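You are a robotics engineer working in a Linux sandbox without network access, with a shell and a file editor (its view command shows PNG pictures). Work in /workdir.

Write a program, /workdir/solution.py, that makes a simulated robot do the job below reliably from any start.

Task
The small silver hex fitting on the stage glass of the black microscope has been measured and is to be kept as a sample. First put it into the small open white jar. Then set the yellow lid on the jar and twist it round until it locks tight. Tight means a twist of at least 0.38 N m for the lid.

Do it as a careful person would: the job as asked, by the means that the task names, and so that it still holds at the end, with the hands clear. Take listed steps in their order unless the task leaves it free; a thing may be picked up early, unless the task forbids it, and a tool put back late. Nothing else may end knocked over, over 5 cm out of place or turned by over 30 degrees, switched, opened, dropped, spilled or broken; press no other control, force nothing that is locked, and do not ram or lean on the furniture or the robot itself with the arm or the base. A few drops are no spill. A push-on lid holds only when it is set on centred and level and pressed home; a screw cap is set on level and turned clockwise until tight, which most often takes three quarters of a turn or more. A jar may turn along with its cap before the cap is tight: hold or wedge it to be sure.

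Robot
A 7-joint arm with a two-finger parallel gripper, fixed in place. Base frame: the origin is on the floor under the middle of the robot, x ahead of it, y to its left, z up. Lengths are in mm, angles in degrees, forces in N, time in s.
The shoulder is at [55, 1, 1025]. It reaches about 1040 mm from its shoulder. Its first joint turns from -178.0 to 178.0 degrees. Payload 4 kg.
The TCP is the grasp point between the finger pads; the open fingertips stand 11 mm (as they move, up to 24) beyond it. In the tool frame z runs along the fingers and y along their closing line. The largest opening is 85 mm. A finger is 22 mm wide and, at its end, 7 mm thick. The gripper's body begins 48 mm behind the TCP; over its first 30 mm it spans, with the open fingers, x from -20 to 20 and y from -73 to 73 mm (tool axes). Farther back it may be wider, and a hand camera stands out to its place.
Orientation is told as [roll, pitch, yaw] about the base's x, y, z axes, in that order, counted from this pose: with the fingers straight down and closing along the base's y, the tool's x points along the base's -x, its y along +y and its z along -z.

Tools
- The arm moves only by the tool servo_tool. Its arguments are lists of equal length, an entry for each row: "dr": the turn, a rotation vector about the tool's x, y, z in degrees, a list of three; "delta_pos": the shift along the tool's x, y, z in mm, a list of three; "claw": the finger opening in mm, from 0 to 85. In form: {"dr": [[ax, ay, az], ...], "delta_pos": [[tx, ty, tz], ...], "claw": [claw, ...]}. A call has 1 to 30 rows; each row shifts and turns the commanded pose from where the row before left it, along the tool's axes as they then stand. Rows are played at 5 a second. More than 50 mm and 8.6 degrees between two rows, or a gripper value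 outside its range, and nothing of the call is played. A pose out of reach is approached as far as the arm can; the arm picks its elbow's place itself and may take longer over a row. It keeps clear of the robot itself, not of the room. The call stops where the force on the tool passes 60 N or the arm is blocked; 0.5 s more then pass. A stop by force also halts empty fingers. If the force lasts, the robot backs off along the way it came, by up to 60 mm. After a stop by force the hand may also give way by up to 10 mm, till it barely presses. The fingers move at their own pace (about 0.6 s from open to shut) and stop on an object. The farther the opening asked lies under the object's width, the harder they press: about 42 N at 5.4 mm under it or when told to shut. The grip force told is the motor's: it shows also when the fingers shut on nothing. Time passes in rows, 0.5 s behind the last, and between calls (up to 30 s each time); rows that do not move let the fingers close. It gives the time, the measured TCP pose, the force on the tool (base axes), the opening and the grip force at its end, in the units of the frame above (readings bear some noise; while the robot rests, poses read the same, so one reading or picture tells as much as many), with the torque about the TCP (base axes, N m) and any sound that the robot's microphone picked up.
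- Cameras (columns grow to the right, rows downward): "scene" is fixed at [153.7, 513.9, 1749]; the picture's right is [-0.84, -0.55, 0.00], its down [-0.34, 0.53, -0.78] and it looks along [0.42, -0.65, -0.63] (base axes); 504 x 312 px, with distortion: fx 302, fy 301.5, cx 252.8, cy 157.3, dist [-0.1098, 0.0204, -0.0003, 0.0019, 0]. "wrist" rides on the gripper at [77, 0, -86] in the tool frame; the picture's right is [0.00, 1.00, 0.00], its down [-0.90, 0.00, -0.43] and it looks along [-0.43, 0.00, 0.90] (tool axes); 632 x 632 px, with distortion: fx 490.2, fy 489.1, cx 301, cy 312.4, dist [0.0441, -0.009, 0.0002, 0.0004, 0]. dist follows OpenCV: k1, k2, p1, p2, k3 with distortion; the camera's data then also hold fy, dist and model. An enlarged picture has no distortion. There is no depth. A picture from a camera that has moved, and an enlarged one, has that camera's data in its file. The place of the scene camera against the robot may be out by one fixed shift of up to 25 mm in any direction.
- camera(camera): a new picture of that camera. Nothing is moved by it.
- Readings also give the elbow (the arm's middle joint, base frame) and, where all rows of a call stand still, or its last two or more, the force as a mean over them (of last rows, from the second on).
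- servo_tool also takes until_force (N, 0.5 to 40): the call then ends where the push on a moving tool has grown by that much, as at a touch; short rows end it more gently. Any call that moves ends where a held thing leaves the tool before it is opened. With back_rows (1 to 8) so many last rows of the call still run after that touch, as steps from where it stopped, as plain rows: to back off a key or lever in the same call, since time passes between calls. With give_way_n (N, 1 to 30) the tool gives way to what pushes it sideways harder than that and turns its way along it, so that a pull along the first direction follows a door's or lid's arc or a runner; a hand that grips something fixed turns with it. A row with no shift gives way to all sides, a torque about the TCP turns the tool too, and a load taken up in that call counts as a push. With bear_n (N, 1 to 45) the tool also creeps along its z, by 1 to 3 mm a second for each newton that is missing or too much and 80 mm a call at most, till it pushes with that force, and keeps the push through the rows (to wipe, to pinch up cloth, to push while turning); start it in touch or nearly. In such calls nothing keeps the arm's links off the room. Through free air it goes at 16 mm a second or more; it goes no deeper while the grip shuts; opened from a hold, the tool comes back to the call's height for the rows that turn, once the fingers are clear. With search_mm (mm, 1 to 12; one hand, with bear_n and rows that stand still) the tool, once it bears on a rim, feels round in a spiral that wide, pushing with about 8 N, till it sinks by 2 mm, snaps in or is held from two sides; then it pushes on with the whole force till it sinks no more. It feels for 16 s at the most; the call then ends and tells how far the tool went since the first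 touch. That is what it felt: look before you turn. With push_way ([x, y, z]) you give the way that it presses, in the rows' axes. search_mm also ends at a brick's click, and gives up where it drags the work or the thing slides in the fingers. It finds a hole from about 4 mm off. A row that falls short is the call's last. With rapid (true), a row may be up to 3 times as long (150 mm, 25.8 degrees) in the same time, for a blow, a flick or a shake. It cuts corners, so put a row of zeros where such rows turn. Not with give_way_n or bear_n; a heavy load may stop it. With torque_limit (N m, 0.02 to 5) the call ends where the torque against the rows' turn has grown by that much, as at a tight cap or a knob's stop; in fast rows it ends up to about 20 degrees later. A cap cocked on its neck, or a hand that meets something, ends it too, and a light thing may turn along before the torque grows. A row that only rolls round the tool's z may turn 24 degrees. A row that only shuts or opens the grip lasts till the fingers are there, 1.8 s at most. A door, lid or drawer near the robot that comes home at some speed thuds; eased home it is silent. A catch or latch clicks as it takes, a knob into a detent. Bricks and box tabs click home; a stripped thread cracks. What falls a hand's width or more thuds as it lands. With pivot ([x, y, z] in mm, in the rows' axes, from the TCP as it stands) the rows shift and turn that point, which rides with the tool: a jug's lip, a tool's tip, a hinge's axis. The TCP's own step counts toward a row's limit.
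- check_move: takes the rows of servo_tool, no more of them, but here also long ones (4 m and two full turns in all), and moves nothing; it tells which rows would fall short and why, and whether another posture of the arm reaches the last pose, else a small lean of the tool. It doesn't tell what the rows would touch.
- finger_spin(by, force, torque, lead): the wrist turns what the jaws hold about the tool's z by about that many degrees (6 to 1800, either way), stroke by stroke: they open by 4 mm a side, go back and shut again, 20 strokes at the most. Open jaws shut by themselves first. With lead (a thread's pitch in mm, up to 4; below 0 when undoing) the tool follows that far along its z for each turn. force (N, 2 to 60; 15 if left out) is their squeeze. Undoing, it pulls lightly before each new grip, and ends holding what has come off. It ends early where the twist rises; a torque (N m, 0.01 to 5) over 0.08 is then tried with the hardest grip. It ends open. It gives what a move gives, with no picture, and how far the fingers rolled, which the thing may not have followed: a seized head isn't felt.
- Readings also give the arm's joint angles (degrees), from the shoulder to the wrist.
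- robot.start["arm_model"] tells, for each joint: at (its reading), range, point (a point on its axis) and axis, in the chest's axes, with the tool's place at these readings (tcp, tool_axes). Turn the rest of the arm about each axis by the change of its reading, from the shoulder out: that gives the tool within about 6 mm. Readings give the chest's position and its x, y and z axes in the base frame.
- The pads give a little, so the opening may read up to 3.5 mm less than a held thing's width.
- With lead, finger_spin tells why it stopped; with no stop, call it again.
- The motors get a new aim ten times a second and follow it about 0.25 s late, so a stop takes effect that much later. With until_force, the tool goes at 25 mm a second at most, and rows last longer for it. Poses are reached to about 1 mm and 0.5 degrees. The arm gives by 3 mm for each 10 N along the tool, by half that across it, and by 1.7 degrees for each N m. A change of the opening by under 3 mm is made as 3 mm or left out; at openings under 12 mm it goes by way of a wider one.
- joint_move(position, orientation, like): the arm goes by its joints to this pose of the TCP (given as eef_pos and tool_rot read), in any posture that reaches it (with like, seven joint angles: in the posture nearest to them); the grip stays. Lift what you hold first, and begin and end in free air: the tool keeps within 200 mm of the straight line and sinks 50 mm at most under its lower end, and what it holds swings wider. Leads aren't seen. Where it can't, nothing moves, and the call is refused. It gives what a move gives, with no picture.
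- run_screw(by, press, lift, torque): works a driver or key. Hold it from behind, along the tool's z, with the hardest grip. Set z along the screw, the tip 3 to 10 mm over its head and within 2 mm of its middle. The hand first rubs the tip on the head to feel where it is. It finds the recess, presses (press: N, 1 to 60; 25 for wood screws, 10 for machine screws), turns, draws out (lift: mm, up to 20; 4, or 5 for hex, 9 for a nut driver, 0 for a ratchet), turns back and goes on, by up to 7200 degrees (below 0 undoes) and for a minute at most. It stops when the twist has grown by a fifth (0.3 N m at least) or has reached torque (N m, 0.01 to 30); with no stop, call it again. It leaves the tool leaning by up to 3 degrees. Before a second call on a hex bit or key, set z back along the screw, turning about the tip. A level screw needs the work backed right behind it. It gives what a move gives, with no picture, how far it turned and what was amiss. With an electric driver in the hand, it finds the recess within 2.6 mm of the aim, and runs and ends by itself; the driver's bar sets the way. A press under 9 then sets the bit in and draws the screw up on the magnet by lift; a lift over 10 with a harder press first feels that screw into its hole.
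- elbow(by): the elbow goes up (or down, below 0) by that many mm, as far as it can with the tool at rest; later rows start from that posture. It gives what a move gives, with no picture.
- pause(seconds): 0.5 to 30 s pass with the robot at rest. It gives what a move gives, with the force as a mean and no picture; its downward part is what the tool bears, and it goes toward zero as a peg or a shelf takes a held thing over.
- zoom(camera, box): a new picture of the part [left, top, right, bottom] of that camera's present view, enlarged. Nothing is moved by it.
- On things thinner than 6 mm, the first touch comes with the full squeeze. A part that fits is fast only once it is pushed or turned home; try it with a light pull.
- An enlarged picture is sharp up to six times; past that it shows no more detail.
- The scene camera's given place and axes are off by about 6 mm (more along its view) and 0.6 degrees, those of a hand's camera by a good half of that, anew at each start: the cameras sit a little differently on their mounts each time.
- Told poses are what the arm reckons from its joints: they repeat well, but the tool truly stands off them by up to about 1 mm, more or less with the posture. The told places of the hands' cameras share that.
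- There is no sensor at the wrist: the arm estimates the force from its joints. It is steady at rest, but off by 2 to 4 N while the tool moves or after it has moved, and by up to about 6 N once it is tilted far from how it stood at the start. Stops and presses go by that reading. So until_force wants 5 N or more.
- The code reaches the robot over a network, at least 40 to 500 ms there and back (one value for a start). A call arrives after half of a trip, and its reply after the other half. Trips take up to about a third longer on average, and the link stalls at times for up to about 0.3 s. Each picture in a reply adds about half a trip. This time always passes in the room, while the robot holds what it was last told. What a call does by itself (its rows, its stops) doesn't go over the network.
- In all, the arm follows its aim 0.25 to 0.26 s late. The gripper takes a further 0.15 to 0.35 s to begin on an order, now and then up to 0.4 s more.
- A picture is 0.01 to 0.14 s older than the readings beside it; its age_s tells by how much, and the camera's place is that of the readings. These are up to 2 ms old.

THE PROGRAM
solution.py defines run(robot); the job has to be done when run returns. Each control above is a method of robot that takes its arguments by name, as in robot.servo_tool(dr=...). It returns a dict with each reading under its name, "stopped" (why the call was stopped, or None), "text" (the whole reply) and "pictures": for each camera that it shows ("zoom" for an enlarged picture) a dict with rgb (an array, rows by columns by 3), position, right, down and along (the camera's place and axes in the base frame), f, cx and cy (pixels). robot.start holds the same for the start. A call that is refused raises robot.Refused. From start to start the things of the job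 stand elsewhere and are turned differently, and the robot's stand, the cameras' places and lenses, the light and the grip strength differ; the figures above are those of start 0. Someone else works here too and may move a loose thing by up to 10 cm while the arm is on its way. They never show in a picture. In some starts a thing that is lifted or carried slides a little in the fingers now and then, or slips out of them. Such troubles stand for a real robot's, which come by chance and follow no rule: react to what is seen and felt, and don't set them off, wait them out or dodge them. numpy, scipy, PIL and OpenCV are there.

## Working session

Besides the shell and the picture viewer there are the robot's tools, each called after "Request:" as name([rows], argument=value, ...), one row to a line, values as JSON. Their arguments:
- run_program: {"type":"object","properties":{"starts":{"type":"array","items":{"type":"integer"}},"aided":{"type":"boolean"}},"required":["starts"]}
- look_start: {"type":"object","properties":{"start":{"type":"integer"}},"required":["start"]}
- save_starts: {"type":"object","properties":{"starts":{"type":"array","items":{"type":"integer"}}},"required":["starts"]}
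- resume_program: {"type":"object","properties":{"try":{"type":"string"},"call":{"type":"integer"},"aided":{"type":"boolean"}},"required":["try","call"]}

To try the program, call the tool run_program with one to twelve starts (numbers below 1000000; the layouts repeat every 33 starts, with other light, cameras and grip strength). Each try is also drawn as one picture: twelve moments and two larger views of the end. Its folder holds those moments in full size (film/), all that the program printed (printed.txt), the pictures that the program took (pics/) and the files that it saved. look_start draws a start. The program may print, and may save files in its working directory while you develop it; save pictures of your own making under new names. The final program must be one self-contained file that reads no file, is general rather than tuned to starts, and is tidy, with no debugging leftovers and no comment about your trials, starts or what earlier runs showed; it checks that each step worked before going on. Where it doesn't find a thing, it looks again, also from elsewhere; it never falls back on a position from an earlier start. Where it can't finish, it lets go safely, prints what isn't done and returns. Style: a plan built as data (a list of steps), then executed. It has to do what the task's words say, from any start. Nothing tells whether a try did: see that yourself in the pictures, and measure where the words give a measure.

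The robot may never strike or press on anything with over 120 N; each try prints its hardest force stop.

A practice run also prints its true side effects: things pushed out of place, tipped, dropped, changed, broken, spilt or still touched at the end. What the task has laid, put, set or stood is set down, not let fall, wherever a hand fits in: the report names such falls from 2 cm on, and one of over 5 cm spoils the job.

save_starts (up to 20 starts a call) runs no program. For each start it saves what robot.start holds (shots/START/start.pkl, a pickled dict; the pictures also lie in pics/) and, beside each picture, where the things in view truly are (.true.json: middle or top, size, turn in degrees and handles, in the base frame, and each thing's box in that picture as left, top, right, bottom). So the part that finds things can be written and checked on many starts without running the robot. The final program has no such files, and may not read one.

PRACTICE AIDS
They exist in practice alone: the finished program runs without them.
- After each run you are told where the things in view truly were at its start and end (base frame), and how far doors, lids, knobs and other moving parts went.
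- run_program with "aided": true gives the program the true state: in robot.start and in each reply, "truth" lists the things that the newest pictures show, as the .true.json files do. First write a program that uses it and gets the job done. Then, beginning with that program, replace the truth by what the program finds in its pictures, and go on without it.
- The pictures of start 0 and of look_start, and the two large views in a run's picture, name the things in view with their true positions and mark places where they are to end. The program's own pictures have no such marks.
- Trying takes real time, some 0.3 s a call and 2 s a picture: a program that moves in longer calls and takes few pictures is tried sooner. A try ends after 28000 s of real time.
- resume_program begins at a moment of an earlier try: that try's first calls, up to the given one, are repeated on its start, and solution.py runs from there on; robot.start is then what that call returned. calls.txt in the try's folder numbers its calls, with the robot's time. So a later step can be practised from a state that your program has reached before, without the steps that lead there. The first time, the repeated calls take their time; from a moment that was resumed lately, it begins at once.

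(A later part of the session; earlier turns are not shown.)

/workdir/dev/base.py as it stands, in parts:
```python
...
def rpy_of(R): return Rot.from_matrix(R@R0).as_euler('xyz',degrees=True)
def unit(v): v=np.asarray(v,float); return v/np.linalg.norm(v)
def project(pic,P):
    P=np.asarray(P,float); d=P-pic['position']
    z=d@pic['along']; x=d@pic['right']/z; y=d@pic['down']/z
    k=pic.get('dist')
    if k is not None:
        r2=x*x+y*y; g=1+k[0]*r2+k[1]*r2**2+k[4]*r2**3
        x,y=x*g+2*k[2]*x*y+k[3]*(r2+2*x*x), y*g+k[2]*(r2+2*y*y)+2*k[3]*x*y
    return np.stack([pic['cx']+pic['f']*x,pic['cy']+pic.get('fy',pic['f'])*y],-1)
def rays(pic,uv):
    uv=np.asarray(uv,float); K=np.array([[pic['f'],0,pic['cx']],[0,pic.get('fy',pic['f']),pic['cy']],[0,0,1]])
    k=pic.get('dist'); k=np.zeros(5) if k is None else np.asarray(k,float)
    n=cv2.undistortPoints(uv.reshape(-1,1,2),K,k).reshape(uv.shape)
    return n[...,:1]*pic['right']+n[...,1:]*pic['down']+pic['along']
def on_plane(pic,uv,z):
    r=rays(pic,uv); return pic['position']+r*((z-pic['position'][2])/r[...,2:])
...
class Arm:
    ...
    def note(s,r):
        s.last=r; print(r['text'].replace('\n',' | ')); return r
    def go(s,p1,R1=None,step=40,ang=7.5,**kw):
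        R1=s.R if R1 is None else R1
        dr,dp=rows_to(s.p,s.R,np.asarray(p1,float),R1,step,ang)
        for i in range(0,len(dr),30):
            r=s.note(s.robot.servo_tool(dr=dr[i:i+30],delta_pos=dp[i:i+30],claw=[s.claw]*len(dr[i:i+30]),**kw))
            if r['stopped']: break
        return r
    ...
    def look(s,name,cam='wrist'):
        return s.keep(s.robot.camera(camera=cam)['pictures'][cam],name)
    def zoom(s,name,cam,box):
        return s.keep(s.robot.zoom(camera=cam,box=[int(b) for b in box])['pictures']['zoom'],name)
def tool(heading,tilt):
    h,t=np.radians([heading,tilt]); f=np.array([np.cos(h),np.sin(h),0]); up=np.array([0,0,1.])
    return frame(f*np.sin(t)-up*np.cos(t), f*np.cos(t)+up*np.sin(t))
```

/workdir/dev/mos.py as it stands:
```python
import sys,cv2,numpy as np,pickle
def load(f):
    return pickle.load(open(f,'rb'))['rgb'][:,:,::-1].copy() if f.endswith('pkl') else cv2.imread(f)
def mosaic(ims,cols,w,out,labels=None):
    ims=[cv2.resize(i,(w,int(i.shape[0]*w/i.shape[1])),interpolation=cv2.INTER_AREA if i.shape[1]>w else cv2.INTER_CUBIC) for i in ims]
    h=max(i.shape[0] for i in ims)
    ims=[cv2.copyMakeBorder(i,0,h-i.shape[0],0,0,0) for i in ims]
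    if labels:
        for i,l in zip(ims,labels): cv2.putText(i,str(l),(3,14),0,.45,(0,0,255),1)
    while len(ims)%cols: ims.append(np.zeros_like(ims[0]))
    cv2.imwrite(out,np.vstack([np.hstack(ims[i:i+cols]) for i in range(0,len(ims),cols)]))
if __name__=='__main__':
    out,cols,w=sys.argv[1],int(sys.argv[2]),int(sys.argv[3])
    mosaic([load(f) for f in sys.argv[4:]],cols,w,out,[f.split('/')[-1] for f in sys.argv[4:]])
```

View /workdir/pics/m.png

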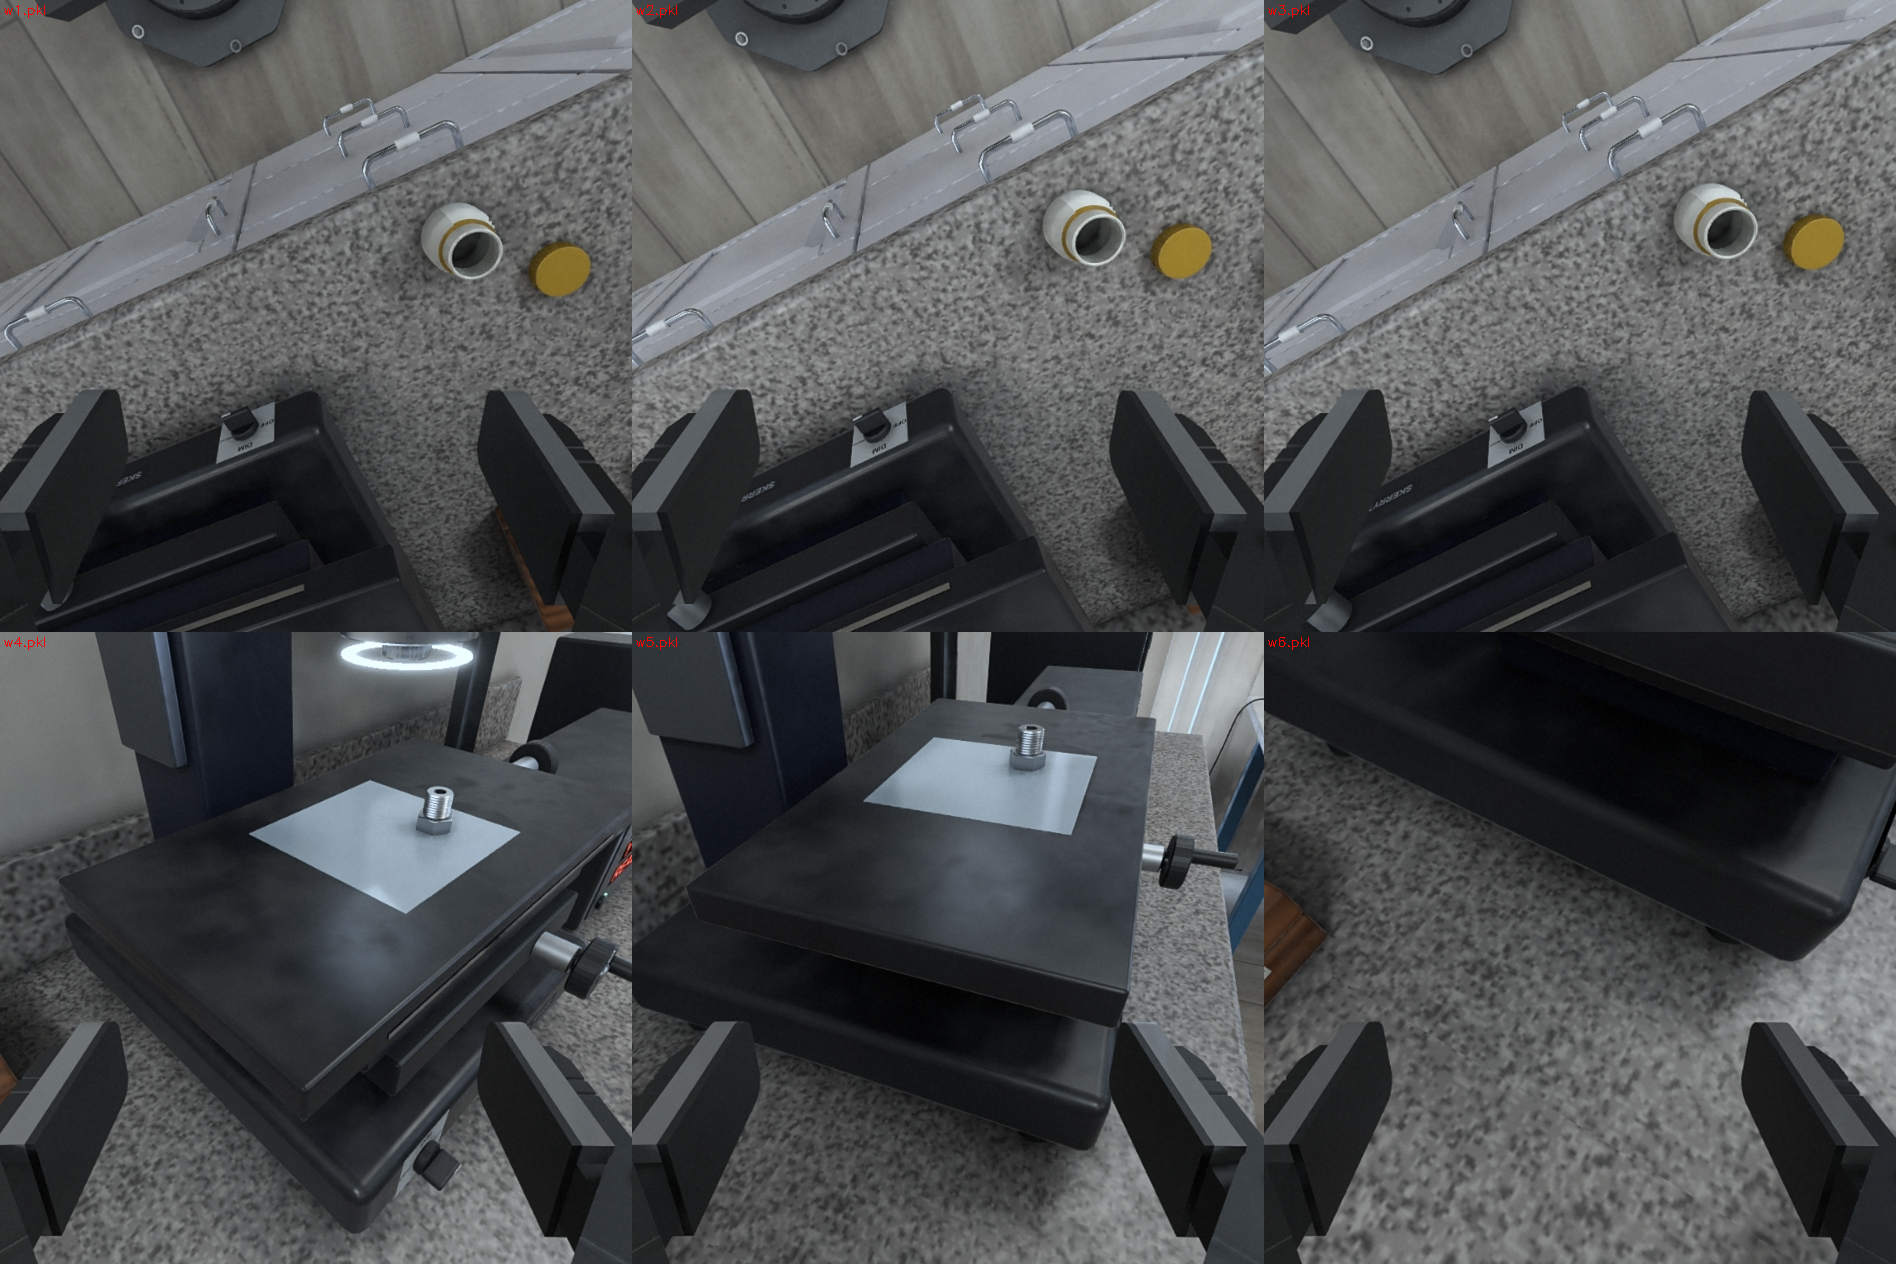

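View /workdir/pics/m2.png

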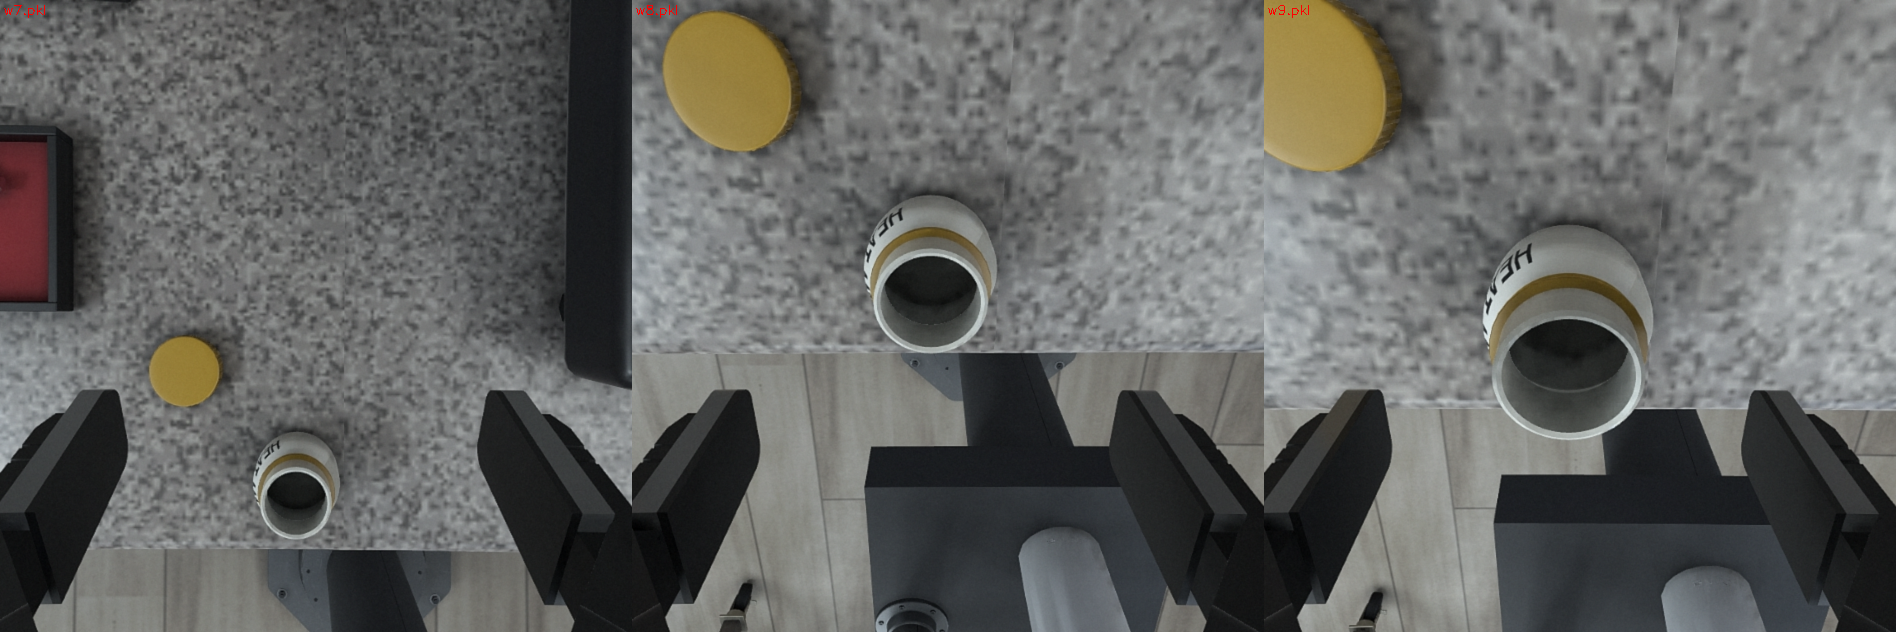

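```bash
cd /workdir; cut -c1-420 runs/005_start0/printed.txt | head -8; python3 -c "
import pickle
for s in [0,1,2,3]:
    d=pickle.load(open(f'shots/{s}/start.pkl','rb')); print(d['arm_model']['at'], d['arm_model']['point'][:2])
import numpy as np
print([ (s,pickle.load(open(f'shots/{s}/start.pkl','rb'))['joint angles']) for s in range(33)])
"
```

```text
t: 1.4 | eef_pos: [370.3, 40.0, 1249.8] | tool_rot: [-0.1, -0.2, 0.1] | wrist_force: [-0.4, -1.2, 0.7] | ft_torque: [0.21, -0.04, -0.05] | finger_gap: 85.1 | finger_force: 0.0 | joint angles: [-112.8, -20.6, -79.1, 64.6, -22.9, 117.3, -156.5] | elbow: [110.2, 146.1, 1415.9] | joints allow a turn about the tool's z of: [20.0, -350.0] | chest position: [-0.0, 0.0, 1024.8] | chest axes: [[1.0, 0.0, 0.0], [0.0, 1.0, 0.0]
t: 2.7 | eef_pos: [370.1, 39.4, 1248.5] | tool_rot: [0.1, -0.3, -20.6] | wrist_force: [0.8, -1.0, 1.1] | ft_torque: [0.15, 0.26, -0.05] | finger_gap: 85.1 | finger_force: 0.3 | joint angles: [-112.8, -21.8, -76.7, 65.2, -24.2, 117.6, -175.4] | elbow: [113.1, 153.0, 1413.1] | out of reach, approached as far as the arm can: row 4 (row 4: joint 6, 7 at its end (1 is at the shoulder); short by 2.0 mm and 7.0 degrees) | j
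t: 3.5 | eef_pos: [369.9, 38.6, 1247.0] | tool_rot: [0.2, -0.4, -22.0] | wrist_force: [-1.2, -1.1, 1.2] | ft_torque: [0.01, -0.03, -0.15] | finger_gap: 85.1 | finger_force: 0.0 | joint angles: [-112.9, -22.6, -75.1, 65.7, -25.2, 117.7, -175.4] | elbow: [116.1, 157.8, 1411.1] | out of reach, approached as far as the arm can: row 1 (row 1: joint 6, 7 at its end (1 is at the shoulder); short by 1.0 mm and 6.0 degrees) |
t: 4.3 | eef_pos: [371.3, 33.5, 1244.9] | tool_rot: [2.5, -0.7, -24.6] | wrist_force: [-0.3, -0.4, 1.2] | ft_torque: [0.01, -0.02, -0.11] | finger_gap: 85.1 | finger_force: 0.0 | joint angles: [-113.7, -23.1, -72.2, 67.2, -27.8, 117.4, -175.2] | elbow: [119.9, 160.0, 1409.9] | out of reach, approached as far as the arm can: row 1 (row 1: joint 6, 7 at its end (1 is at the shoulder); short by 5.0 mm and 4.0 degrees) |
t: 5.2 | eef_pos: [374.2, 27.4, 1242.6] | tool_rot: [5.2, -0.3, -27.1] | wrist_force: [0.0, -1.0, 1.2] | ft_torque: [0.11, 0.04, 0.02] | finger_gap: 85.1 | finger_force: 0.1 | joint angles: [-115.7, -23.0, -70.9, 68.5, -30.4, 117.4, -175.2] | elbow: [125.0, 156.9, 1410.2] | out of reach, approached as far as the arm can: row 1 (row 1: joint 6, 7 at its end (1 is at the shoulder); short by 6.0 mm and 4.0 degrees) | jo
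t: 6.2 | eef_pos: [375.9, 24.9, 1241.7] | tool_rot: [5.8, -0.2, -28.5] | wrist_force: [-1.2, -0.3, 0.5] | ft_torque: [-0.08, -0.3, -0.1] | finger_gap: 85.1 | finger_force: 0.1 | joint angles: [-116.6, -23.0, -70.9, 68.8, -31.0, 117.3, -176.0] | elbow: [127.0, 156.0, 1410.0] | out of reach, approached as far as the arm can: row 1 (row 1: joint 6, 7 at its end (1 is at the shoulder); short by 10.0 mm and 6.0 degrees) |
t: 11.5 | eef_pos: [530.4, 49.9, 1229.8] | tool_rot: [-0.4, 75.1, 134.5] | wrist_force: [0.3, -0.6, -0.3] | ft_torque: [-0.14, 0.11, 0.05] | finger_gap: 85.1 | finger_force: 0.1 | joint angles: [-101.4, -15.4, -133.4, 101.8, 69.6, 69.6, -108.5] | elbow: [66.9, 117.3, 1428.8] | joints allow a turn about the tool's z of: [70.0, -280.0] | chest position: [-0.0, 0.0, 1024.8] | chest axes: [[1.0, 0.0, 0.0], [0.0, 1.0, 0.0
t: 13.1 | eef_pos: [619.8, 120.0, 1199.9] | tool_rot: [0.5, 74.8, 110.6] | wrist_force: [1.7, -1.6, -0.3] | ft_torque: [-0.16, 0.39, -0.34] | finger_gap: 85.1 | finger_force: 0.1 | joint angles: [-125.3, -48.9, -138.9, 52.1, 44.9, 92.5, -93.2] | elbow: [231.0, 270.1, 1298.0] | joints allow a turn about the tool's z of: [120.0, -270.0] | chest position: [-0.0, 0.0, 1024.8] | chest axes: [[1.0, 0.0, 0.0], [0.0, 1.0, 0.
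[-102.27, -24.99, -73.51, 89.99, -24.16, 96.8, -152.68] [[60.0, 0.0, -128.4], [54.7, 1.1, 0.0]]
[-0.06, 17.9, 24.29, 70.91, -7.24, 92.67, -156.97] [[60.0, 0.0, -128.4], [60.0, -5.4, 0.0]]
[-102.44, -24.14, -74.14, 89.99, -23.62, 96.52, -152.99] [[60.0, 0.0, -128.4], [54.7, 1.2, 0.0]]
[44.48, 16.65, 3.61, 71.4, -1.06, 92.02, 138.93] [[60.0, 0.0, -128.4], [63.8, -3.8, 0.0]]
[(0, [-102.3, -25.0, -73.5, 90.0, -24.2, 96.8, -152.7]), (1, [-0.1, 17.9, 24.3, 70.9, -7.2, 92.7, -157.0]), (2, [-102.4, -24.1, -74.1, 90.0, -23.6, 96.5, -153.0]), (3, [44.5, 16.7, 3.6, 71.4, -1.1, 92.0, 138.9]), (4, [-111.0, -35.2, -64.8, 90.0, -32.6, 104.1, -138.0]), (5, [-109.3, -25.7, -73.1, 89.9, -24.7, 97.2, -145.4]), (6, [1.6, 17.5, 19.9, 70.9, -5.9, 92.6, -162.7]), (7, [33.5, 17.0, -7.0, 71.1, 2.1, 92.0, 139.9]), (8, [-108.7, -30.4, -68.9, 90.0, -28.7, 100.4, -143.0]), (9, [-12.6, 20.3, -34.2, 69.8, 11.3, 93.1, 160.7]), (10, [111.5, -33.8, 66.2, 92.8, 31.2, 100.6, 136.8]), (11, [-0.8, 17.5, 20.3, 70.8, -6.1, 92.6, -160.0]), (12, [16.9, 18.0, 29.6, 71.3, -8.7, 92.9, -168.9]), (13, [-25.6, 29.5, -68.0, 69.3, 27.4, 97.7, 144.5]), (14, [7.8, 17.9, 26.9, 71.1, -8.0, 92.8, -162.4]), (15, [101.4, -22.4, 73.0, 92.9, 21.4, 93.7, 151.7]), (16, [66.3, 33.3, 118.3, 92.8, -29.7, 102.6, -130.6]), (17, [-11.2, 0.1, -3.4, 91.2, 0.0, 88.8, -172.2]), (18, [26.3, -0.9, 21.6, 92.0, 0.4, 88.7, 175.3]), (19, [-1.5, 17.7, 22.7, 70.9, -6.7, 92.7, -157.1]), (20, [-1.6, 17.5, 18.8, 70.8, -5.6, 92.6, -160.6]), (21, [118.3, -34.8, 65.2, 92.9, 32.0, 101.4, 129.3]), (22, [114.4, -31.7, 67.4, 92.9, 29.4, 99.0, 134.8]), (23, [108.6, -37.1, 64.0, 92.8, 33.8, 103.2, 138.5]), (24, [82.5, -8.9, 75.4, 92.9, 8.7, 89.3, 172.6]), (25, [-109.1, -31.1, -68.4, 90.0, -29.3, 101.0, -142.1]), (26, [7.7, 17.8, 26.8, 71.1, -7.9, 92.8, -162.4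]), (27, [47.1, -1.7, 42.5, 92.5, 1.2, 88.7, 175.3]), (28, [-106.9, -31.5, -68.0, 90.1, -29.5, 101.2, -144.1]), (29, [3.6, 17.7, 23.7, 70.9, -7.1, 92.7, -161.2]), (30, [65.7, 32.8, 117.8, 92.8, -29.3, 102.1, -130.4]), (31, [7.2, 17.9, 26.8, 71.1, -8.0, 92.8, -161.9]), (32, [107.3, -38.0, 63.2, 92.7, 34.5, 103.9, 139.4])]
```

View /workdir/runs/005_start0/film.png

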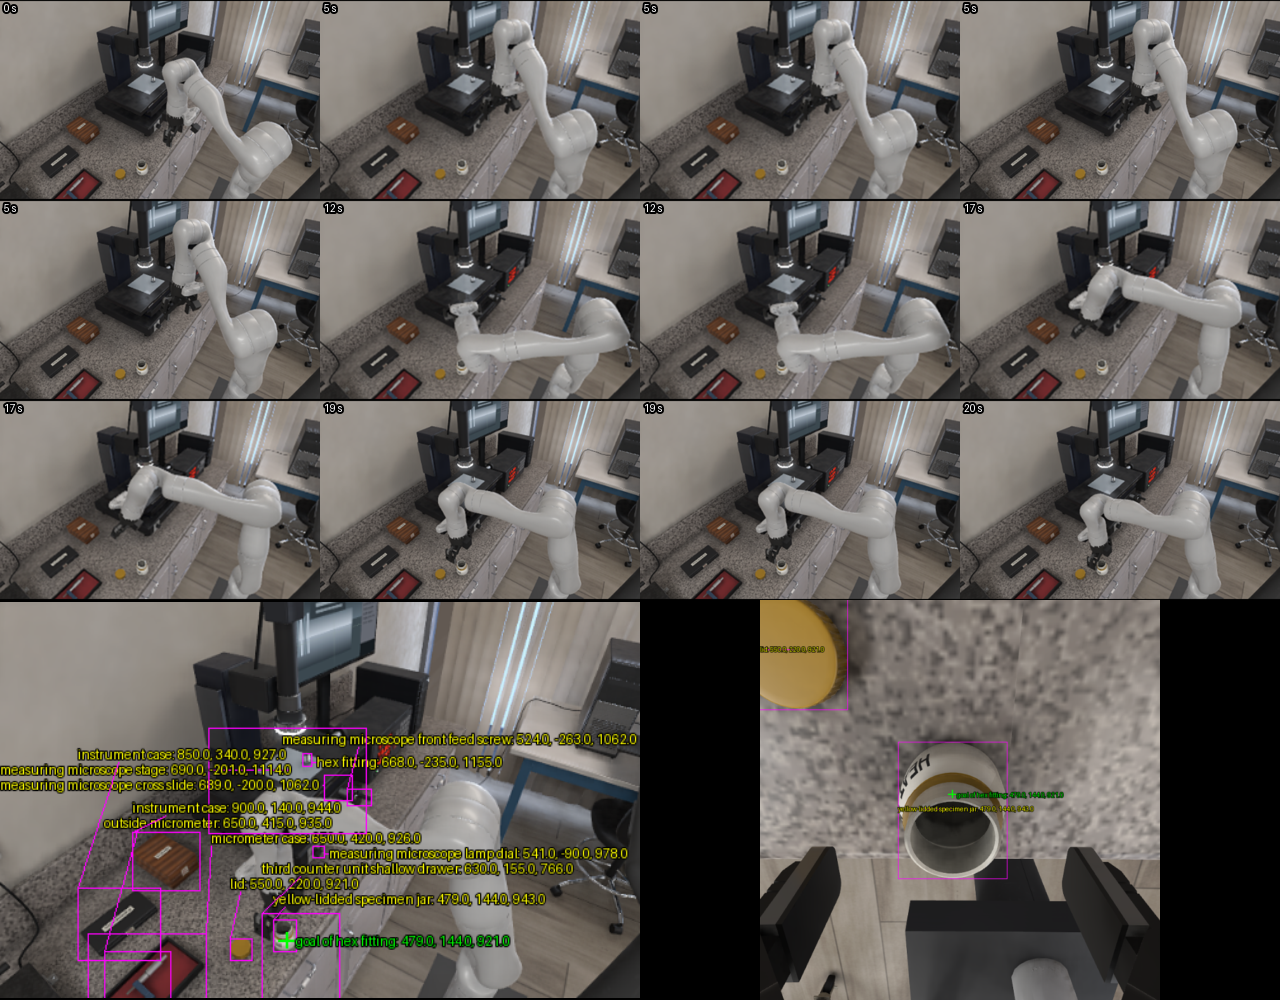

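```bash
cd /workdir; cat > dev/m1.py <<'E'
import sys; sys.path.insert(0,'dev')
from base import *
np.set_printoptions(precision=1,suppress=True)
L=lambda n:pickle.load(open(f'runs/005_start0/{n}.pkl','rb'))
S=np.array([690,-201,0])
w4,w5,w6,w7=L('w4'),L('w5'),L('w6'),L('w7')
print('glass',on_plane(w4,[(370,148),(520,200),(406,281),(249,202)],1140)-S)
print('glass',on_plane(w5,[(302,105),(465,125),(440,203),(231,169)],1140)-S)
print('stage',on_plane(w4,[(60,250),(303,460),(420,104)],1140)-S)
print('stage',on_plane(w5,[(56,255),(496,360),(523,86),(305,68)],1140)-S)
def tri(obs):
    A=np.zeros((3,3));b=np.zeros(3)
    for p,uv in obs:
        r=unit(rays(p,np.array([uv],float))[0]); M=np.eye(3)-np.outer(r,r); A+=M;b+=M@p['position']
    return np.linalg.solve(A,b)
print('stage corner low',tri([(w4,(303,486)),(w5,(490,395))])-S)
print('base top corner',tri([(w4,(358,562)),(w5,(470,472)),(w6,(572,280))])-S)
print('base low corner',tri([(w4,(355,600)),(w5,(458,518)),(w6,(530,329))])-S)
print('crank tip',on_plane(w5,[(605,230)],1062)-S)
z1=pickle.load(open('runs/004_start0/z1.pkl','rb'))
print('ring',tri([(w4,(407,22)),(z1,(149,55))])-S)
print('hex top',tri([(w4,(440,160)),(w5,(398,96))]),tri([(w4,(440,160)),(z1,(223,174))]))
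print('col plate corner',tri([(w4,(183,135)),(w5,(118,116))])-S)
print('w7 base',on_plane(w7,[(566,360),(570,10)],950)-S, 'edge',on_plane(w7,[(100,548),(500,550)],914)-S)
E
python3 dev/m1.py; python3 dev/mos.py pics/m.png 2 900 runs/004_start0/z2.pkl runs/005_start0/s8.pkl
```

```text
glass [[  76.   -79.1 1140. ]
 [ -75.3  -78.3 1140. ]
 [ -74.8   72.1 1140. ]
 [  76.2   73.2 1140. ]]
glass [[  75.3  -78.1 1140. ]
 [ -76.1  -76.1 1140. ]
 [ -76.4   72.9 1140. ]
 [  76.    73.  1140. ]]
stage [[ 114.7  209.6 1140. ]
 [-119.4  209.7 1140. ]
 [ 115.2 -218.5 1140. ]]
stage [[ 117.1  209.2 1140. ]
 [-119.7  209.  1140. ]
 [-119.5 -206.7 1140. ]
 [ 115.4 -197.9 1140. ]]
stage corner low [-121.3  211.7 1121.6]
base top corner [-133.5  175.2 1006.7]
base low corner [-136.6  176.4  952.8]
crank tip [[-213.9  -77.7 1062. ]]
ring [  15.7   -5.4 1263.4]
hex top [ 668.7 -240.5 1169. ] [ 672.1 -224.5 1181.3]
col plate corner [ 175.8   61.9 1162.9]
w7 base [[-127.9  176.   950. ]
 [  88.1  176.7  950. ]] edge [[-264.   482.2  914. ]
 [-264.4  202.8  914. ]]
```

View /workdir/pics/m.png

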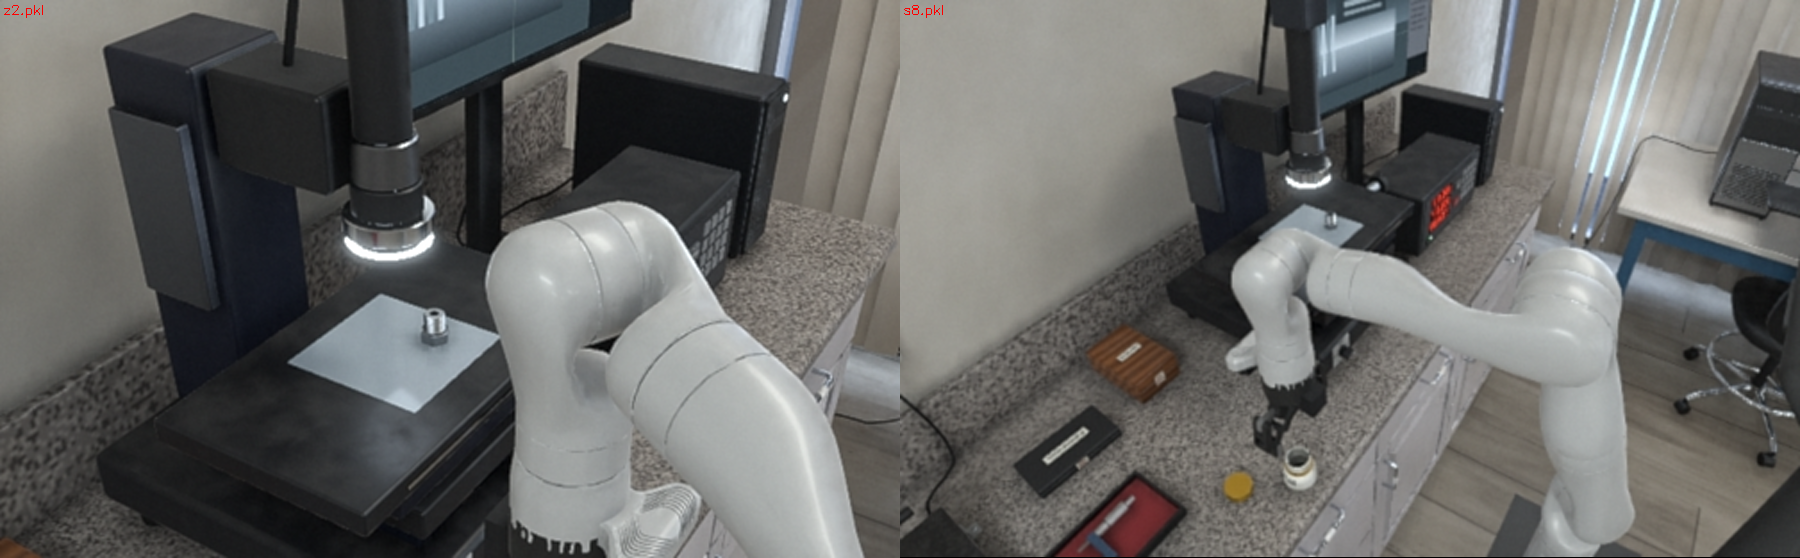

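```bash
cd /workdir; cat > dev/m2.py <<'E'
import sys,json; sys.path.insert(0,'dev')
from base import *
np.set_printoptions(precision=0,suppress=True)
def TT(s):
    T={}
    for c in('scene','wrist'):
        for t in json.load(open(f'shots/{s}/pics/000_{c}.true.json'))['things']: T.setdefault(t['name'],t)
    return T
loc={}
for s in range(33):
    T=TT(s)
    if 'measuring microscope stage' in T:
        st=T['measuring microscope stage']; ax=st['axis']; yaw=np.arctan2(ax[1],ax[0])+np.pi/2
        R=Rot.from_euler('z',yaw).as_matrix(); c=np.array(st['centre'])*[1,1,0]
        for n,t in T.items():
            loc.setdefault(n,[]).append((s,(np.array(t['centre'])-c)@R,t.get('size'),t.get('now'),round(t.get('yaw',0)-np.degrees(yaw))))
        print(s,round(np.degrees(yaw)),'robot',(-c@R)[:2],*[(n[:3],((np.array(T[n]['centre'])-c)@R)[:2]) for n in('hex fitting','yellow-lidded specimen jar','lid') if n in T])
    else: print(s,'--',[n for n in T if 'micros' in n])
for n,v in loc.items():
    if n[:3] not in('hex','yel','lid'): print(n,v[:3])
E
python3 dev/m2.py | sed 's/array//g'
```

```text
0 0 robot [-690.  201.] ('hex', ([-22., -34.])) ('yel', ([-211.,  345.])) ('lid', ([-140.,  421.]))
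1 45 robot [-640.  251.] ('hex', ([11., 41.])) ('yel', ([-178.,  218.]))
2 -- []
3 -- ['measuring microscope lamp dial']
4 -- ['measuring microscope lamp dial']
5 0 robot [-740.  251.] ('hex', ([-34.,  49.])) ('yel', ([ 29., 285.])) ('lid', ([-190.,  507.]))
6 0 robot [-690.  201.] ('hex', ([-9., -7.])) ('yel', ([-55., 490.]))
7 0 robot [-590.  -49.] ('hex', ([ 49., -12.])) ('yel', ([-181.,  418.])) ('lid', ([-95., 421.]))
8 -- ['measuring microscope lamp dial', 'measuring microscope front feed screw']
9 0 robot [-690.  201.] ('hex', ([-57., -51.])) ('yel', ([-169.,  340.])) ('lid', ([-190.,  523.]))
10 0 robot [-690.  251.] ('hex', ([ -4., -17.])) ('yel', ([-30., 320.])) ('lid', ([-124.,  421.]))
11 0 robot [-640.  251.] ('hex', ([-45.,  55.])) ('yel', ([ -9., 490.])) ('lid', ([-190.,  519.]))
12 0 robot [-690.  -49.] ('hex', ([ 15., -32.])) ('yel', ([-186.,  227.]))
13 0 robot [-740.  251.] ('hex', ([-47.,  56.])) ('yel', ([-209.,  476.])) ('lid', ([-113.,  421.]))
14 0 robot [-590.  351.] ('hex', ([-1., 29.])) ('yel', ([  6., 268.])) ('lid', ([-190.,  463.]))
15 0 robot [-740.  251.] ('hex', ([-12.,  49.])) ('yel', ([-73., 296.])) ('lid', ([-138.,  421.]))
16 0 robot [-740.  251.] ('hex', ([36., 22.])) ('yel', ([ 24., 215.])) ('lid', ([-153.,  421.]))
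17 -- ['measuring microscope lamp dial']
18 -- ['measuring microscope lamp dial', 'measuring microscope front feed screw']
19 -- []
20 45 robot [-590.  551.] ('hex', ([-33.,  42.])) ('yel', ([-27., 235.])) ('lid', ([-190.,  491.]))
21 45 robot [-590.  351.] ('hex', ([48., -8.])) ('yel', ([-61., 314.])) ('lid', ([-145.,  421.]))
22 -- ['measuring microscope front feed screw', 'measuring microscope lamp dial']
23 0 robot [-740.  251.] ('hex', ([-4., 60.])) ('yel', ([-235.,  204.])) ('lid', ([-190.,  390.]))
24 0 robot [-640.  301.] ('hex', ([36., 54.])) ('yel', ([-112.,  320.])) ('lid', ([-138.,  421.]))
25 -- []
26 0 robot [-690.  301.] ('hex', ([34., 33.])) ('yel', ([-184.,  201.])) ('lid', ([-219.,  421.]))
27 0 robot [-690.  251.] ('hex', ([-26., -52.])) ('yel', ([-72., 380.])) ('lid', ([-148.,  421.]))
28 0 robot [-740.  201.] ('hex', ([-37.,  54.])) ('yel', ([-109.,  335.])) ('lid', ([-167.,  421.]))
29 45 robot [-540.  501.] ('hex', ([ 31., -14.])) ('yel', ([ 28., 251.])) ('lid', ([-190.,  381.]))
30 0 robot [-690.  251.] ('hex', ([14., -7.])) ('yel', ([-154.,  219.])) ('lid', ([-130.,  421.]))
31 0 robot [-640.  201.] ('hex', ([-20.,  35.])) ('yel', ([-171.,  428.]))
32 0 robot [-690.  251.] ('hex', ([-48.,  23.])) ('yel', ([-215.,  605.])) ('lid', ([-190.,  485.]))
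measuring microscope lamp dial [(0, ([-149.,  111.,  978.]), None, 180.0, 0), (1, ([-149.,  111.,  978.]), None, 180.0, -45), (5, ([-149.,  111.,  978.]), None, 180.0, 0)]
measuring microscope stage [(0, ([   0.,    0., 1114.]), None, 0.0, 0), (1, ([   0.,    0., 1114.]), None, 0.0, -45), (5, ([   0.,    0., 1114.]), None, 0.0, 0)]
measuring microscope cross slide [(0, ([  -1.,    1., 1062.]), None, 0.0, 0), (1, ([  -1.,    1., 1062.]), None, 0.0, -45), (6, ([  -1.,    1., 1062.]), None, 0.0, 0)]
measuring microscope front feed screw [(1, ([-166.,  -62., 1062.]), None, 0.0, -45), (5, ([-166.,  -62., 1062.]), None, 0.0, 0), (6, ([-166.,  -62., 1062.]), None, 0.0, 0)]
measuring microscope power button [(1, ([-105., -339.,  955.]), None, -0.0, -45)]
measuring microscope side feed screw [(1, ([   2., -265., 1124.]), None, 0.0, -45), (29, ([   3., -266., 1124.]), None, 0.0, -45)]
measuring microscope head [(6, ([  45.,    1., 1423.]), None, 10.0, 0), (7, ([  45.,    1., 1423.]), None, 10.0, 0), (11, ([  45.,    1., 1423.]), None, 10.0, 0)]
fourth counter unit shallow drawer [(6, ([ -60., -109.,  765.]), None, 0.0, 0), (12, ([ -60., -109.,  765.]), None, 0.0, 0), (31, ([ -60., -109.,  765.]), None, 0.0, 0)]
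third counter unit shallow drawer [(7, ([-60., 356., 766.]), None, 0.0, 0), (9, ([-60., 356., 766.]), None, 0.0, 0), (13, ([-60., 356., 766.]), None, 0.0, 0)]
instrument case [(9, ([160., 443., 944.]), [100.0, 160.0, 60.0], None, -90), (14, ([160., 383., 944.]), [100.0, 160.0, 60.0], None, -90), (26, ([131., 341., 944.]), [100.0, 160.0, 60.0], None, -90)]
measuring microscope focus screw [(12, ([ 212.,  -74., 1274.]), None, 360.0, 0)]
micrometer case [(13, ([-13., 621., 926.]), [240.0, 120.0, 24.0], None, -90), (14, ([-90., 663., 926.]), [240.0, 120.0, 24.0], None, -90)]
outside micrometer [(14, ([-90., 658., 935.]), [158.0, 66.0, 18.0], None, -90)]
```

```bash
cd /workdir; cat >> dev/base.py <<'E'
from scipy.optimize import least_squares
class Kin:
    def __init__(s,st):
        m=st['arm_model']; s.at=np.array(m['at']); s.rng=np.array(m['range']); c=np.array(st['chest position'])
        s.pt=np.array(m['point'])+c; s.ax=np.array([unit(a) for a in m['axis']]); s.tcp=np.array(m['tcp'])+c; s.R=np.array(m['tool_axes']).T
    def fk(s,q):
        R=np.eye(3);t=np.zeros(3);pts=[]
        Rs=Rot.from_rotvec(s.ax*np.radians(np.asarray(q)-s.at)[:,None]).as_matrix()
        for Ri,p in zip(Rs,s.pt):
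            pts.append(R@p+t); t=R@(p-Ri@p)+t; R=R@Ri
        return R@s.tcp+t,R@s.R,np.array(pts)
    def ik(s,p,R,q0):
        def res(q):
            a,B,_=s.fk(q); return np.r_[a-p,5*np.degrees(Rot.from_matrix(B@R.T).as_rotvec()),0.02*q[2],0.002*(q-q0)]
        r=least_squares(res,np.clip(q0,s.rng[:,0]+3,s.rng[:,1]-3),bounds=(s.rng[:,0]+2,s.rng[:,1]-2))
        return r.x,np.linalg.norm(r.fun[:6])
E
cat > dev/m3.py <<'E'
import sys,json; sys.path.insert(0,'dev')
from base import *
np.set_printoptions(precision=0,suppress=True)
for s in [0,1,3,4,9,10,13,16,21,32]:
    st=pickle.load(open(f'shots/{s}/start.pkl','rb')); k=Kin(st)
    p=np.array(st['eef_pos']); az=np.degrees(np.arctan2(p[1],p[0]-60))
    p1=np.array([60+300*np.cos(np.radians(az)),300*np.sin(np.radians(az)),1150])
    q,e=k.ik(p1,tool(az,10),np.array([az,0,0,90,0,80,0.]))
    path=np.array([k.fk(k.at+(q-k.at)*t)[0] for t in np.linspace(0,1,11)])
    print(s,k.at,q,round(e,2),'maxr',np.hypot(path[:,0],path[:,1]).max().round(),'dev',np.linalg.norm(path-np.linspace(p,p1,11),axis=1).max().round(),path[:,2].min().round())
for p,h,t in [((500,0,1165),0,75),((600,0,1165),0,75),((750,0,1165),0,75),((900,0,1165),0,75),((450,0,985),0,75),((550,0,985),0,75),((400,0,985),0,45),((400,0,925),0,0),((900,0,925),0,0),((690,-200,1165),-90,75),((690,-200,1165),30,75),((690,-200,1165),-45,75)]:
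    q,e=k.ik(np.array(p),tool(h,t),np.array([0,0,0,90,0,-10,0.])); print(p,h,t,q,round(e,1),k.fk(q)[2][[3,5]].ravel())
E
python3 dev/m3.py
cat > dev/e3.py <<'E'
def run(robot):
    import sys; sys.stdout=open('log.txt','w')
    a=Arm(robot); st=robot.start; k=Kin(st); sc=st['pictures']['scene']
    p1=np.array([360,40,1150.]); R1=tool(5,10)
    q,e=k.ik(p1,R1,np.array([5,0,0,90,0,80,0.]))
    a.note(robot.joint_move(position=p1.tolist(),orientation=rpy_of(R1).tolist(),like=q.tolist()))
    a.go([480,-100,1250],tool(-10,60)); a.go([520,-201,1250],tool(0,90)); a.look('w1')
    a.go([520,-201,1200],tool(0,90)); a.look('w2')
    a.go([520,-50,1250],tool(-40,90)); a.look('w3')
    a.go([600,50,1250],tool(-65,90)); a.look('w4')
    a.go([560,150,1250],tool(-33,75))
    u,v=project(sc,a.p-a.R[:,2]*90); a.zoom('h1','scene',[u-80,v-50,u+80,v+50])
    a.go([500,200,1150],tool(0,0)); a.go(a.p,tool(33,0))
    u,v=project(sc,a.p-a.R[:,2]*90); a.zoom('h2','scene',[u-80,v-60,u+80,v+40])
    a.go(a.p,tool(123,0))
    u,v=project(sc,a.p-a.R[:,2]*90); a.zoom('h3','scene',[u-80,v-60,u+80,v+40])
    sys.stdout.flush()
E
cat dev/base.py dev/e3.py > solution.py
```

```text
0 [-102.  -25.  -74.   90.  -24.   97. -153.] [ 8. -9.  0. 97. -0. 83.  0.] 0.0 maxr 373.0 dev 49.0 1129.0
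1 [  -0.   18.   24.   71.   -7.   93. -157.] [-16.  -9.   0.  97.  -0.  83.   0.] 0.0 maxr 499.0 dev 9.0 1129.0
3 [ 44.  17.   4.  71.  -1.  92. 139.] [42. -9.  0. 97. -0. 83.  0.] 0.0 maxr 481.0 dev 10.0 1129.0
4 [-111.  -35.  -65.   90.  -33.  104. -138.] [ 6. -9.  0. 97. -0. 83.  0.] 0.0 maxr 373.0 dev 74.0 1130.0
9 [-13.  20. -34.  70.  11.  93. 161.] [ 9. -9.  0. 97. -0. 83.  0.] 0.0 maxr 497.0 dev 7.0 1129.0
10 [111. -34.  66.  93.  31. 101. 137.] [ 1. -9.  0. 97. -0. 83.  0.] 0.0 maxr 373.0 dev 64.0 1129.0
13 [-26.  30. -68.  69.  27.  98. 144.] [11. -9.  0. 97. -0. 83.  0.] 0.0 maxr 497.0 dev 21.0 1122.0
16 [  66.   33.  118.   93.  -30.  103. -131.] [-4. -9.  0. 97. -0. 83.  0.] 0.0 maxr 375.0 dev 71.0 1074.0
21 [118. -35.  65.  93.  32. 101. 129.] [ 7. -9.  0. 97. -0. 83.  0.] 0.0 maxr 373.0 dev 66.0 1129.0
32 [107. -38.  63.  93.  35. 104. 139.] [-7. -9.  0. 97. -0. 83.  0.] 0.0 maxr 374.0 dev 75.0 1130.0
(500, 0, 1165) 0 75 [ -90.   36. -127.  141.  -60.  -53.   71.] 0.0 [  43. -242. 1369.  201.   -0. 1245.]
(600, 0, 1165) 0 75 [-143.  -82.  -36.  129.   49. -115. -119.] 0.0 [ 391.  254. 1083.  301.    0. 1245.]
(750, 0, 1165) 0 75 [ -0.  18.  -0. 106.   1. -20.  -0.] 0.0 [ 193.   -6. 1424.  451.   -0. 1245.]
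(900, 0, 1165) 0 75 [-0. 36. -0. 76.  1. -7. -1.] 0.0 [ 310.   -6. 1363.  601.   -0. 1245.]
(450, 0, 985) 0 75 [-98. -13. -82. 143.  44. -30. -43.] 108.2 [  63.  100. 1434.  239.   -1. 1194.]
(550, 0, 985) 0 75 [-130.  -64.  -86.  143.   39.  -85.  -72.] 43.7 [ 298.  297. 1206.  294.   -0. 1102.]
(400, 0, 985) 0 45 [ -90.   33. -122.  143.   82.   45.  -86.] 21.3 [  44. -224. 1381.  202.    0. 1227.]
(400, 0, 925) 0 0 [-138.  -78.  -55.  115.  -62.  115.   83.] 0.0 [ 359.  284. 1107.  400.   -0. 1235.]
(900, 0, 925) 0 0 [   3.   75.  113.    4. -112.   93.    1.] 89.2 [ 468.    7. 1128.  771.   -0. 1211.]
(690, -200, 1165) -90 75 [   9.   51.   -1.   47. -106.  -96.   80.] 0.0 [ 384.   44. 1290.  690.   99. 1245.]
(690, -200, 1165) 30 75 [-43.  32.   0.  83.  97. -69. -68.] 0.0 [ 221. -158. 1380.  431. -349. 1245.]
(690, -200, 1165) -45 75 [  1.  22.   0. 101. -78. -46.  58.] 0.0 [ 215.   -1. 1416.  479.   11. 1245.]
```

Request:
run_program(starts=[0])

```text
start 0: the program ran to its end; ended at 25 s after 17 calls; force stops 0; side effects: none; picture: runs/006_start0/film.png
truly, at the start (base frame, mm): hex fitting middle [668.0, -235.0, 1155.0], turned 179.0 degrees; yellow-lidded specimen jar middle [479.0, 144.0, 943.0], turned 160.0 degrees; measuring microscope lamp dial middle [541.0, -90.0, 978.0], turned to 180.0 degrees (shut 0.0, open 180.0); lid middle [550.0, 220.0, 921.0], turned -90.0 degrees; measuring microscope stage middle [690.0, -201.0, 1114.0], slid to 0.0 (shut -20.0, open 20.0); measuring microscope cross slide middle [689.0, -200.0, 1062.0], slid to 0.0 (shut -20.0, open 20.0)
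truly, at the end (base frame, mm): yellow-lidded specimen jar middle [479.0, 144.0, 943.0], turned 160.0 degrees; lid middle [550.0, 220.0, 921.0], turned -90.0 degrees; measuring microscope lamp dial middle [541.0, -90.0, 978.0], turned to 180.0 degrees (shut 0.0, open 180.0); outside micrometer middle [650.0, 415.0, 935.0], turned -90.0 degrees; micrometer case middle [650.0, 420.0, 926.0], turned -90.0 degrees; third counter unit shallow drawer middle [630.0, 155.0, 766.0], slid to 0.0 (shut 0.0, open 394.0); instrument case middle [850.0, 340.0, 927.0], turned -93.0 degrees; measuring microscope stage middle [690.0, -201.0, 1114.0], slid to 0.0 (shut -20.0, open 20.0)
truly, parts that move: measuring microscope lamp dial turns from 0 (shut) to 180 (open) degrees: 180 at the start, 180 to 180 on the way, 180 at the end; measuring microscope stage slides from -20 (shut) to 20 (open) mm: 0 at the start, 0 to 0 on the way, 0 at the end; measuring microscope cross slide slides from -20 (shut) to 20 (open) mm: 0 at the start, 0 to 0 on the way, 0 at the end; measuring microscope head slides from 0 (shut) to 40 (open) mm: 10 at the start, 10 to 10 on the way, 10 at the end; measuring microscope focus screw turns from 0 (shut) to 1440 (open) degrees: 360 at the start, 360 to 360 on the way, 360 at the end; measuring microscope front feed screw turns from -3600 (shut) to 3600 (open) degrees: 0 at the start, 0 to 0 on the way, 0 at the end; third counter unit shallow drawer slides from 0 (shut) to 394 (open) mm: 0 at the start, 0 to 0 on the way, 0 at the end
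```

```bash
cd /workdir; cut -d'|' -f1-3,8,10 runs/006_start0/log.txt; python3 dev/mos.py pics/m.png 4 480 runs/006_start0/w[1-4].pkl;python3 dev/mos.py pics/m2.png 3 640 runs/006_start0/h[1-3].pkl
```

```text
t: 8.3 | eef_pos: [359.9, 39.5, 1150.1] | tool_rot: [-0.1, 10.2, -175.1] | joint angles: [6.6, -9.1, -0.8, 96.4, 0.2, 82.4, -2.5] | chest position: [-0.0, 0.0, 1024.8] 
t: 10.3 | eef_pos: [480.5, -98.9, 1250.2] | tool_rot: [0.4, 59.3, 170.6] | joint angles: [0.0, -21.4, 10.8, 112.8, 3.7, 29.0, 0.4] | joints allow a turn about the tool's z of: [100.0, -230.0] 
t: 11.9 | eef_pos: [519.4, -200.5, 1250.1] | tool_rot: [175.7, 89.5, -4.3] | joint angles: [57.5, -45.1, 69.9, 129.7, 13.4, -18.1, 29.1] | joints allow a turn about the tool's z of: [330.0, -210.0] 
t: 13.0 | eef_pos: [519.8, -201.5, 1199.6] | tool_rot: [133.3, 89.8, -46.8] | joint angles: [62.6, -48.1, 78.7, 135.3, 16.9, -26.3, 32.3] | joints allow a turn about the tool's z of: [330.0, -200.0] 
t: 15.7 | eef_pos: [521.0, -50.0, 1249.8] | tool_rot: [16.5, 89.7, 156.3] | joint angles: [54.3, 2.5, 21.8, 125.6, -80.2, -75.7, 50.8] | joints allow a turn about the tool's z of: [220.0, -120.0] 
t: 17.2 | eef_pos: [599.4, 49.6, 1251.3] | tool_rot: [164.5, 90.0, -80.5] | joint angles: [52.0, 35.0, 22.7, 79.4, -104.8, -92.9, 68.3] | joints allow a turn about the tool's z of: [250.0, -100.0] 
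t: 19.1 | eef_pos: [559.8, 150.5, 1249.5] | tool_rot: [-0.3, 75.1, 146.6] | joint angles: [60.2, 14.1, 11.2, 95.4, -104.4, -77.2, 73.1] | joints allow a turn about the tool's z of: [250.0, -100.0] 
t: 21.9 | eef_pos: [500.3, 200.0, 1151.1] | tool_rot: [-0.1, -0.1, -179.5] | joint angles: [18.4, 25.0, -11.1, 55.7, -175.4, -99.8, 152.8] | joints allow a turn about the tool's z of: [320.0, -30.0] 
t: 23.5 | eef_pos: [500.1, 199.1, 1150.1] | tool_rot: [0.1, 0.0, -147.3] | joint angles: [4.1, 28.9, -41.1, 55.4, -161.1, -101.4, 175.1] | joints allow a turn about the tool's z of: [360.0, 0.0] 
t: 25.2 | eef_pos: [498.3, 199.6, 1148.8] | tool_rot: [0.2, 0.3, -123.2] | joint angles: [-6.0, 48.7, -98.9, 56.0, -122.8, -117.5, 175.2] | out of reach, approached as far as the arm can: row 4 (row 4: joint 6, 7 at its end (1 is at the shoulder); short by 2.0 mm and 4.0 degrees) 
```

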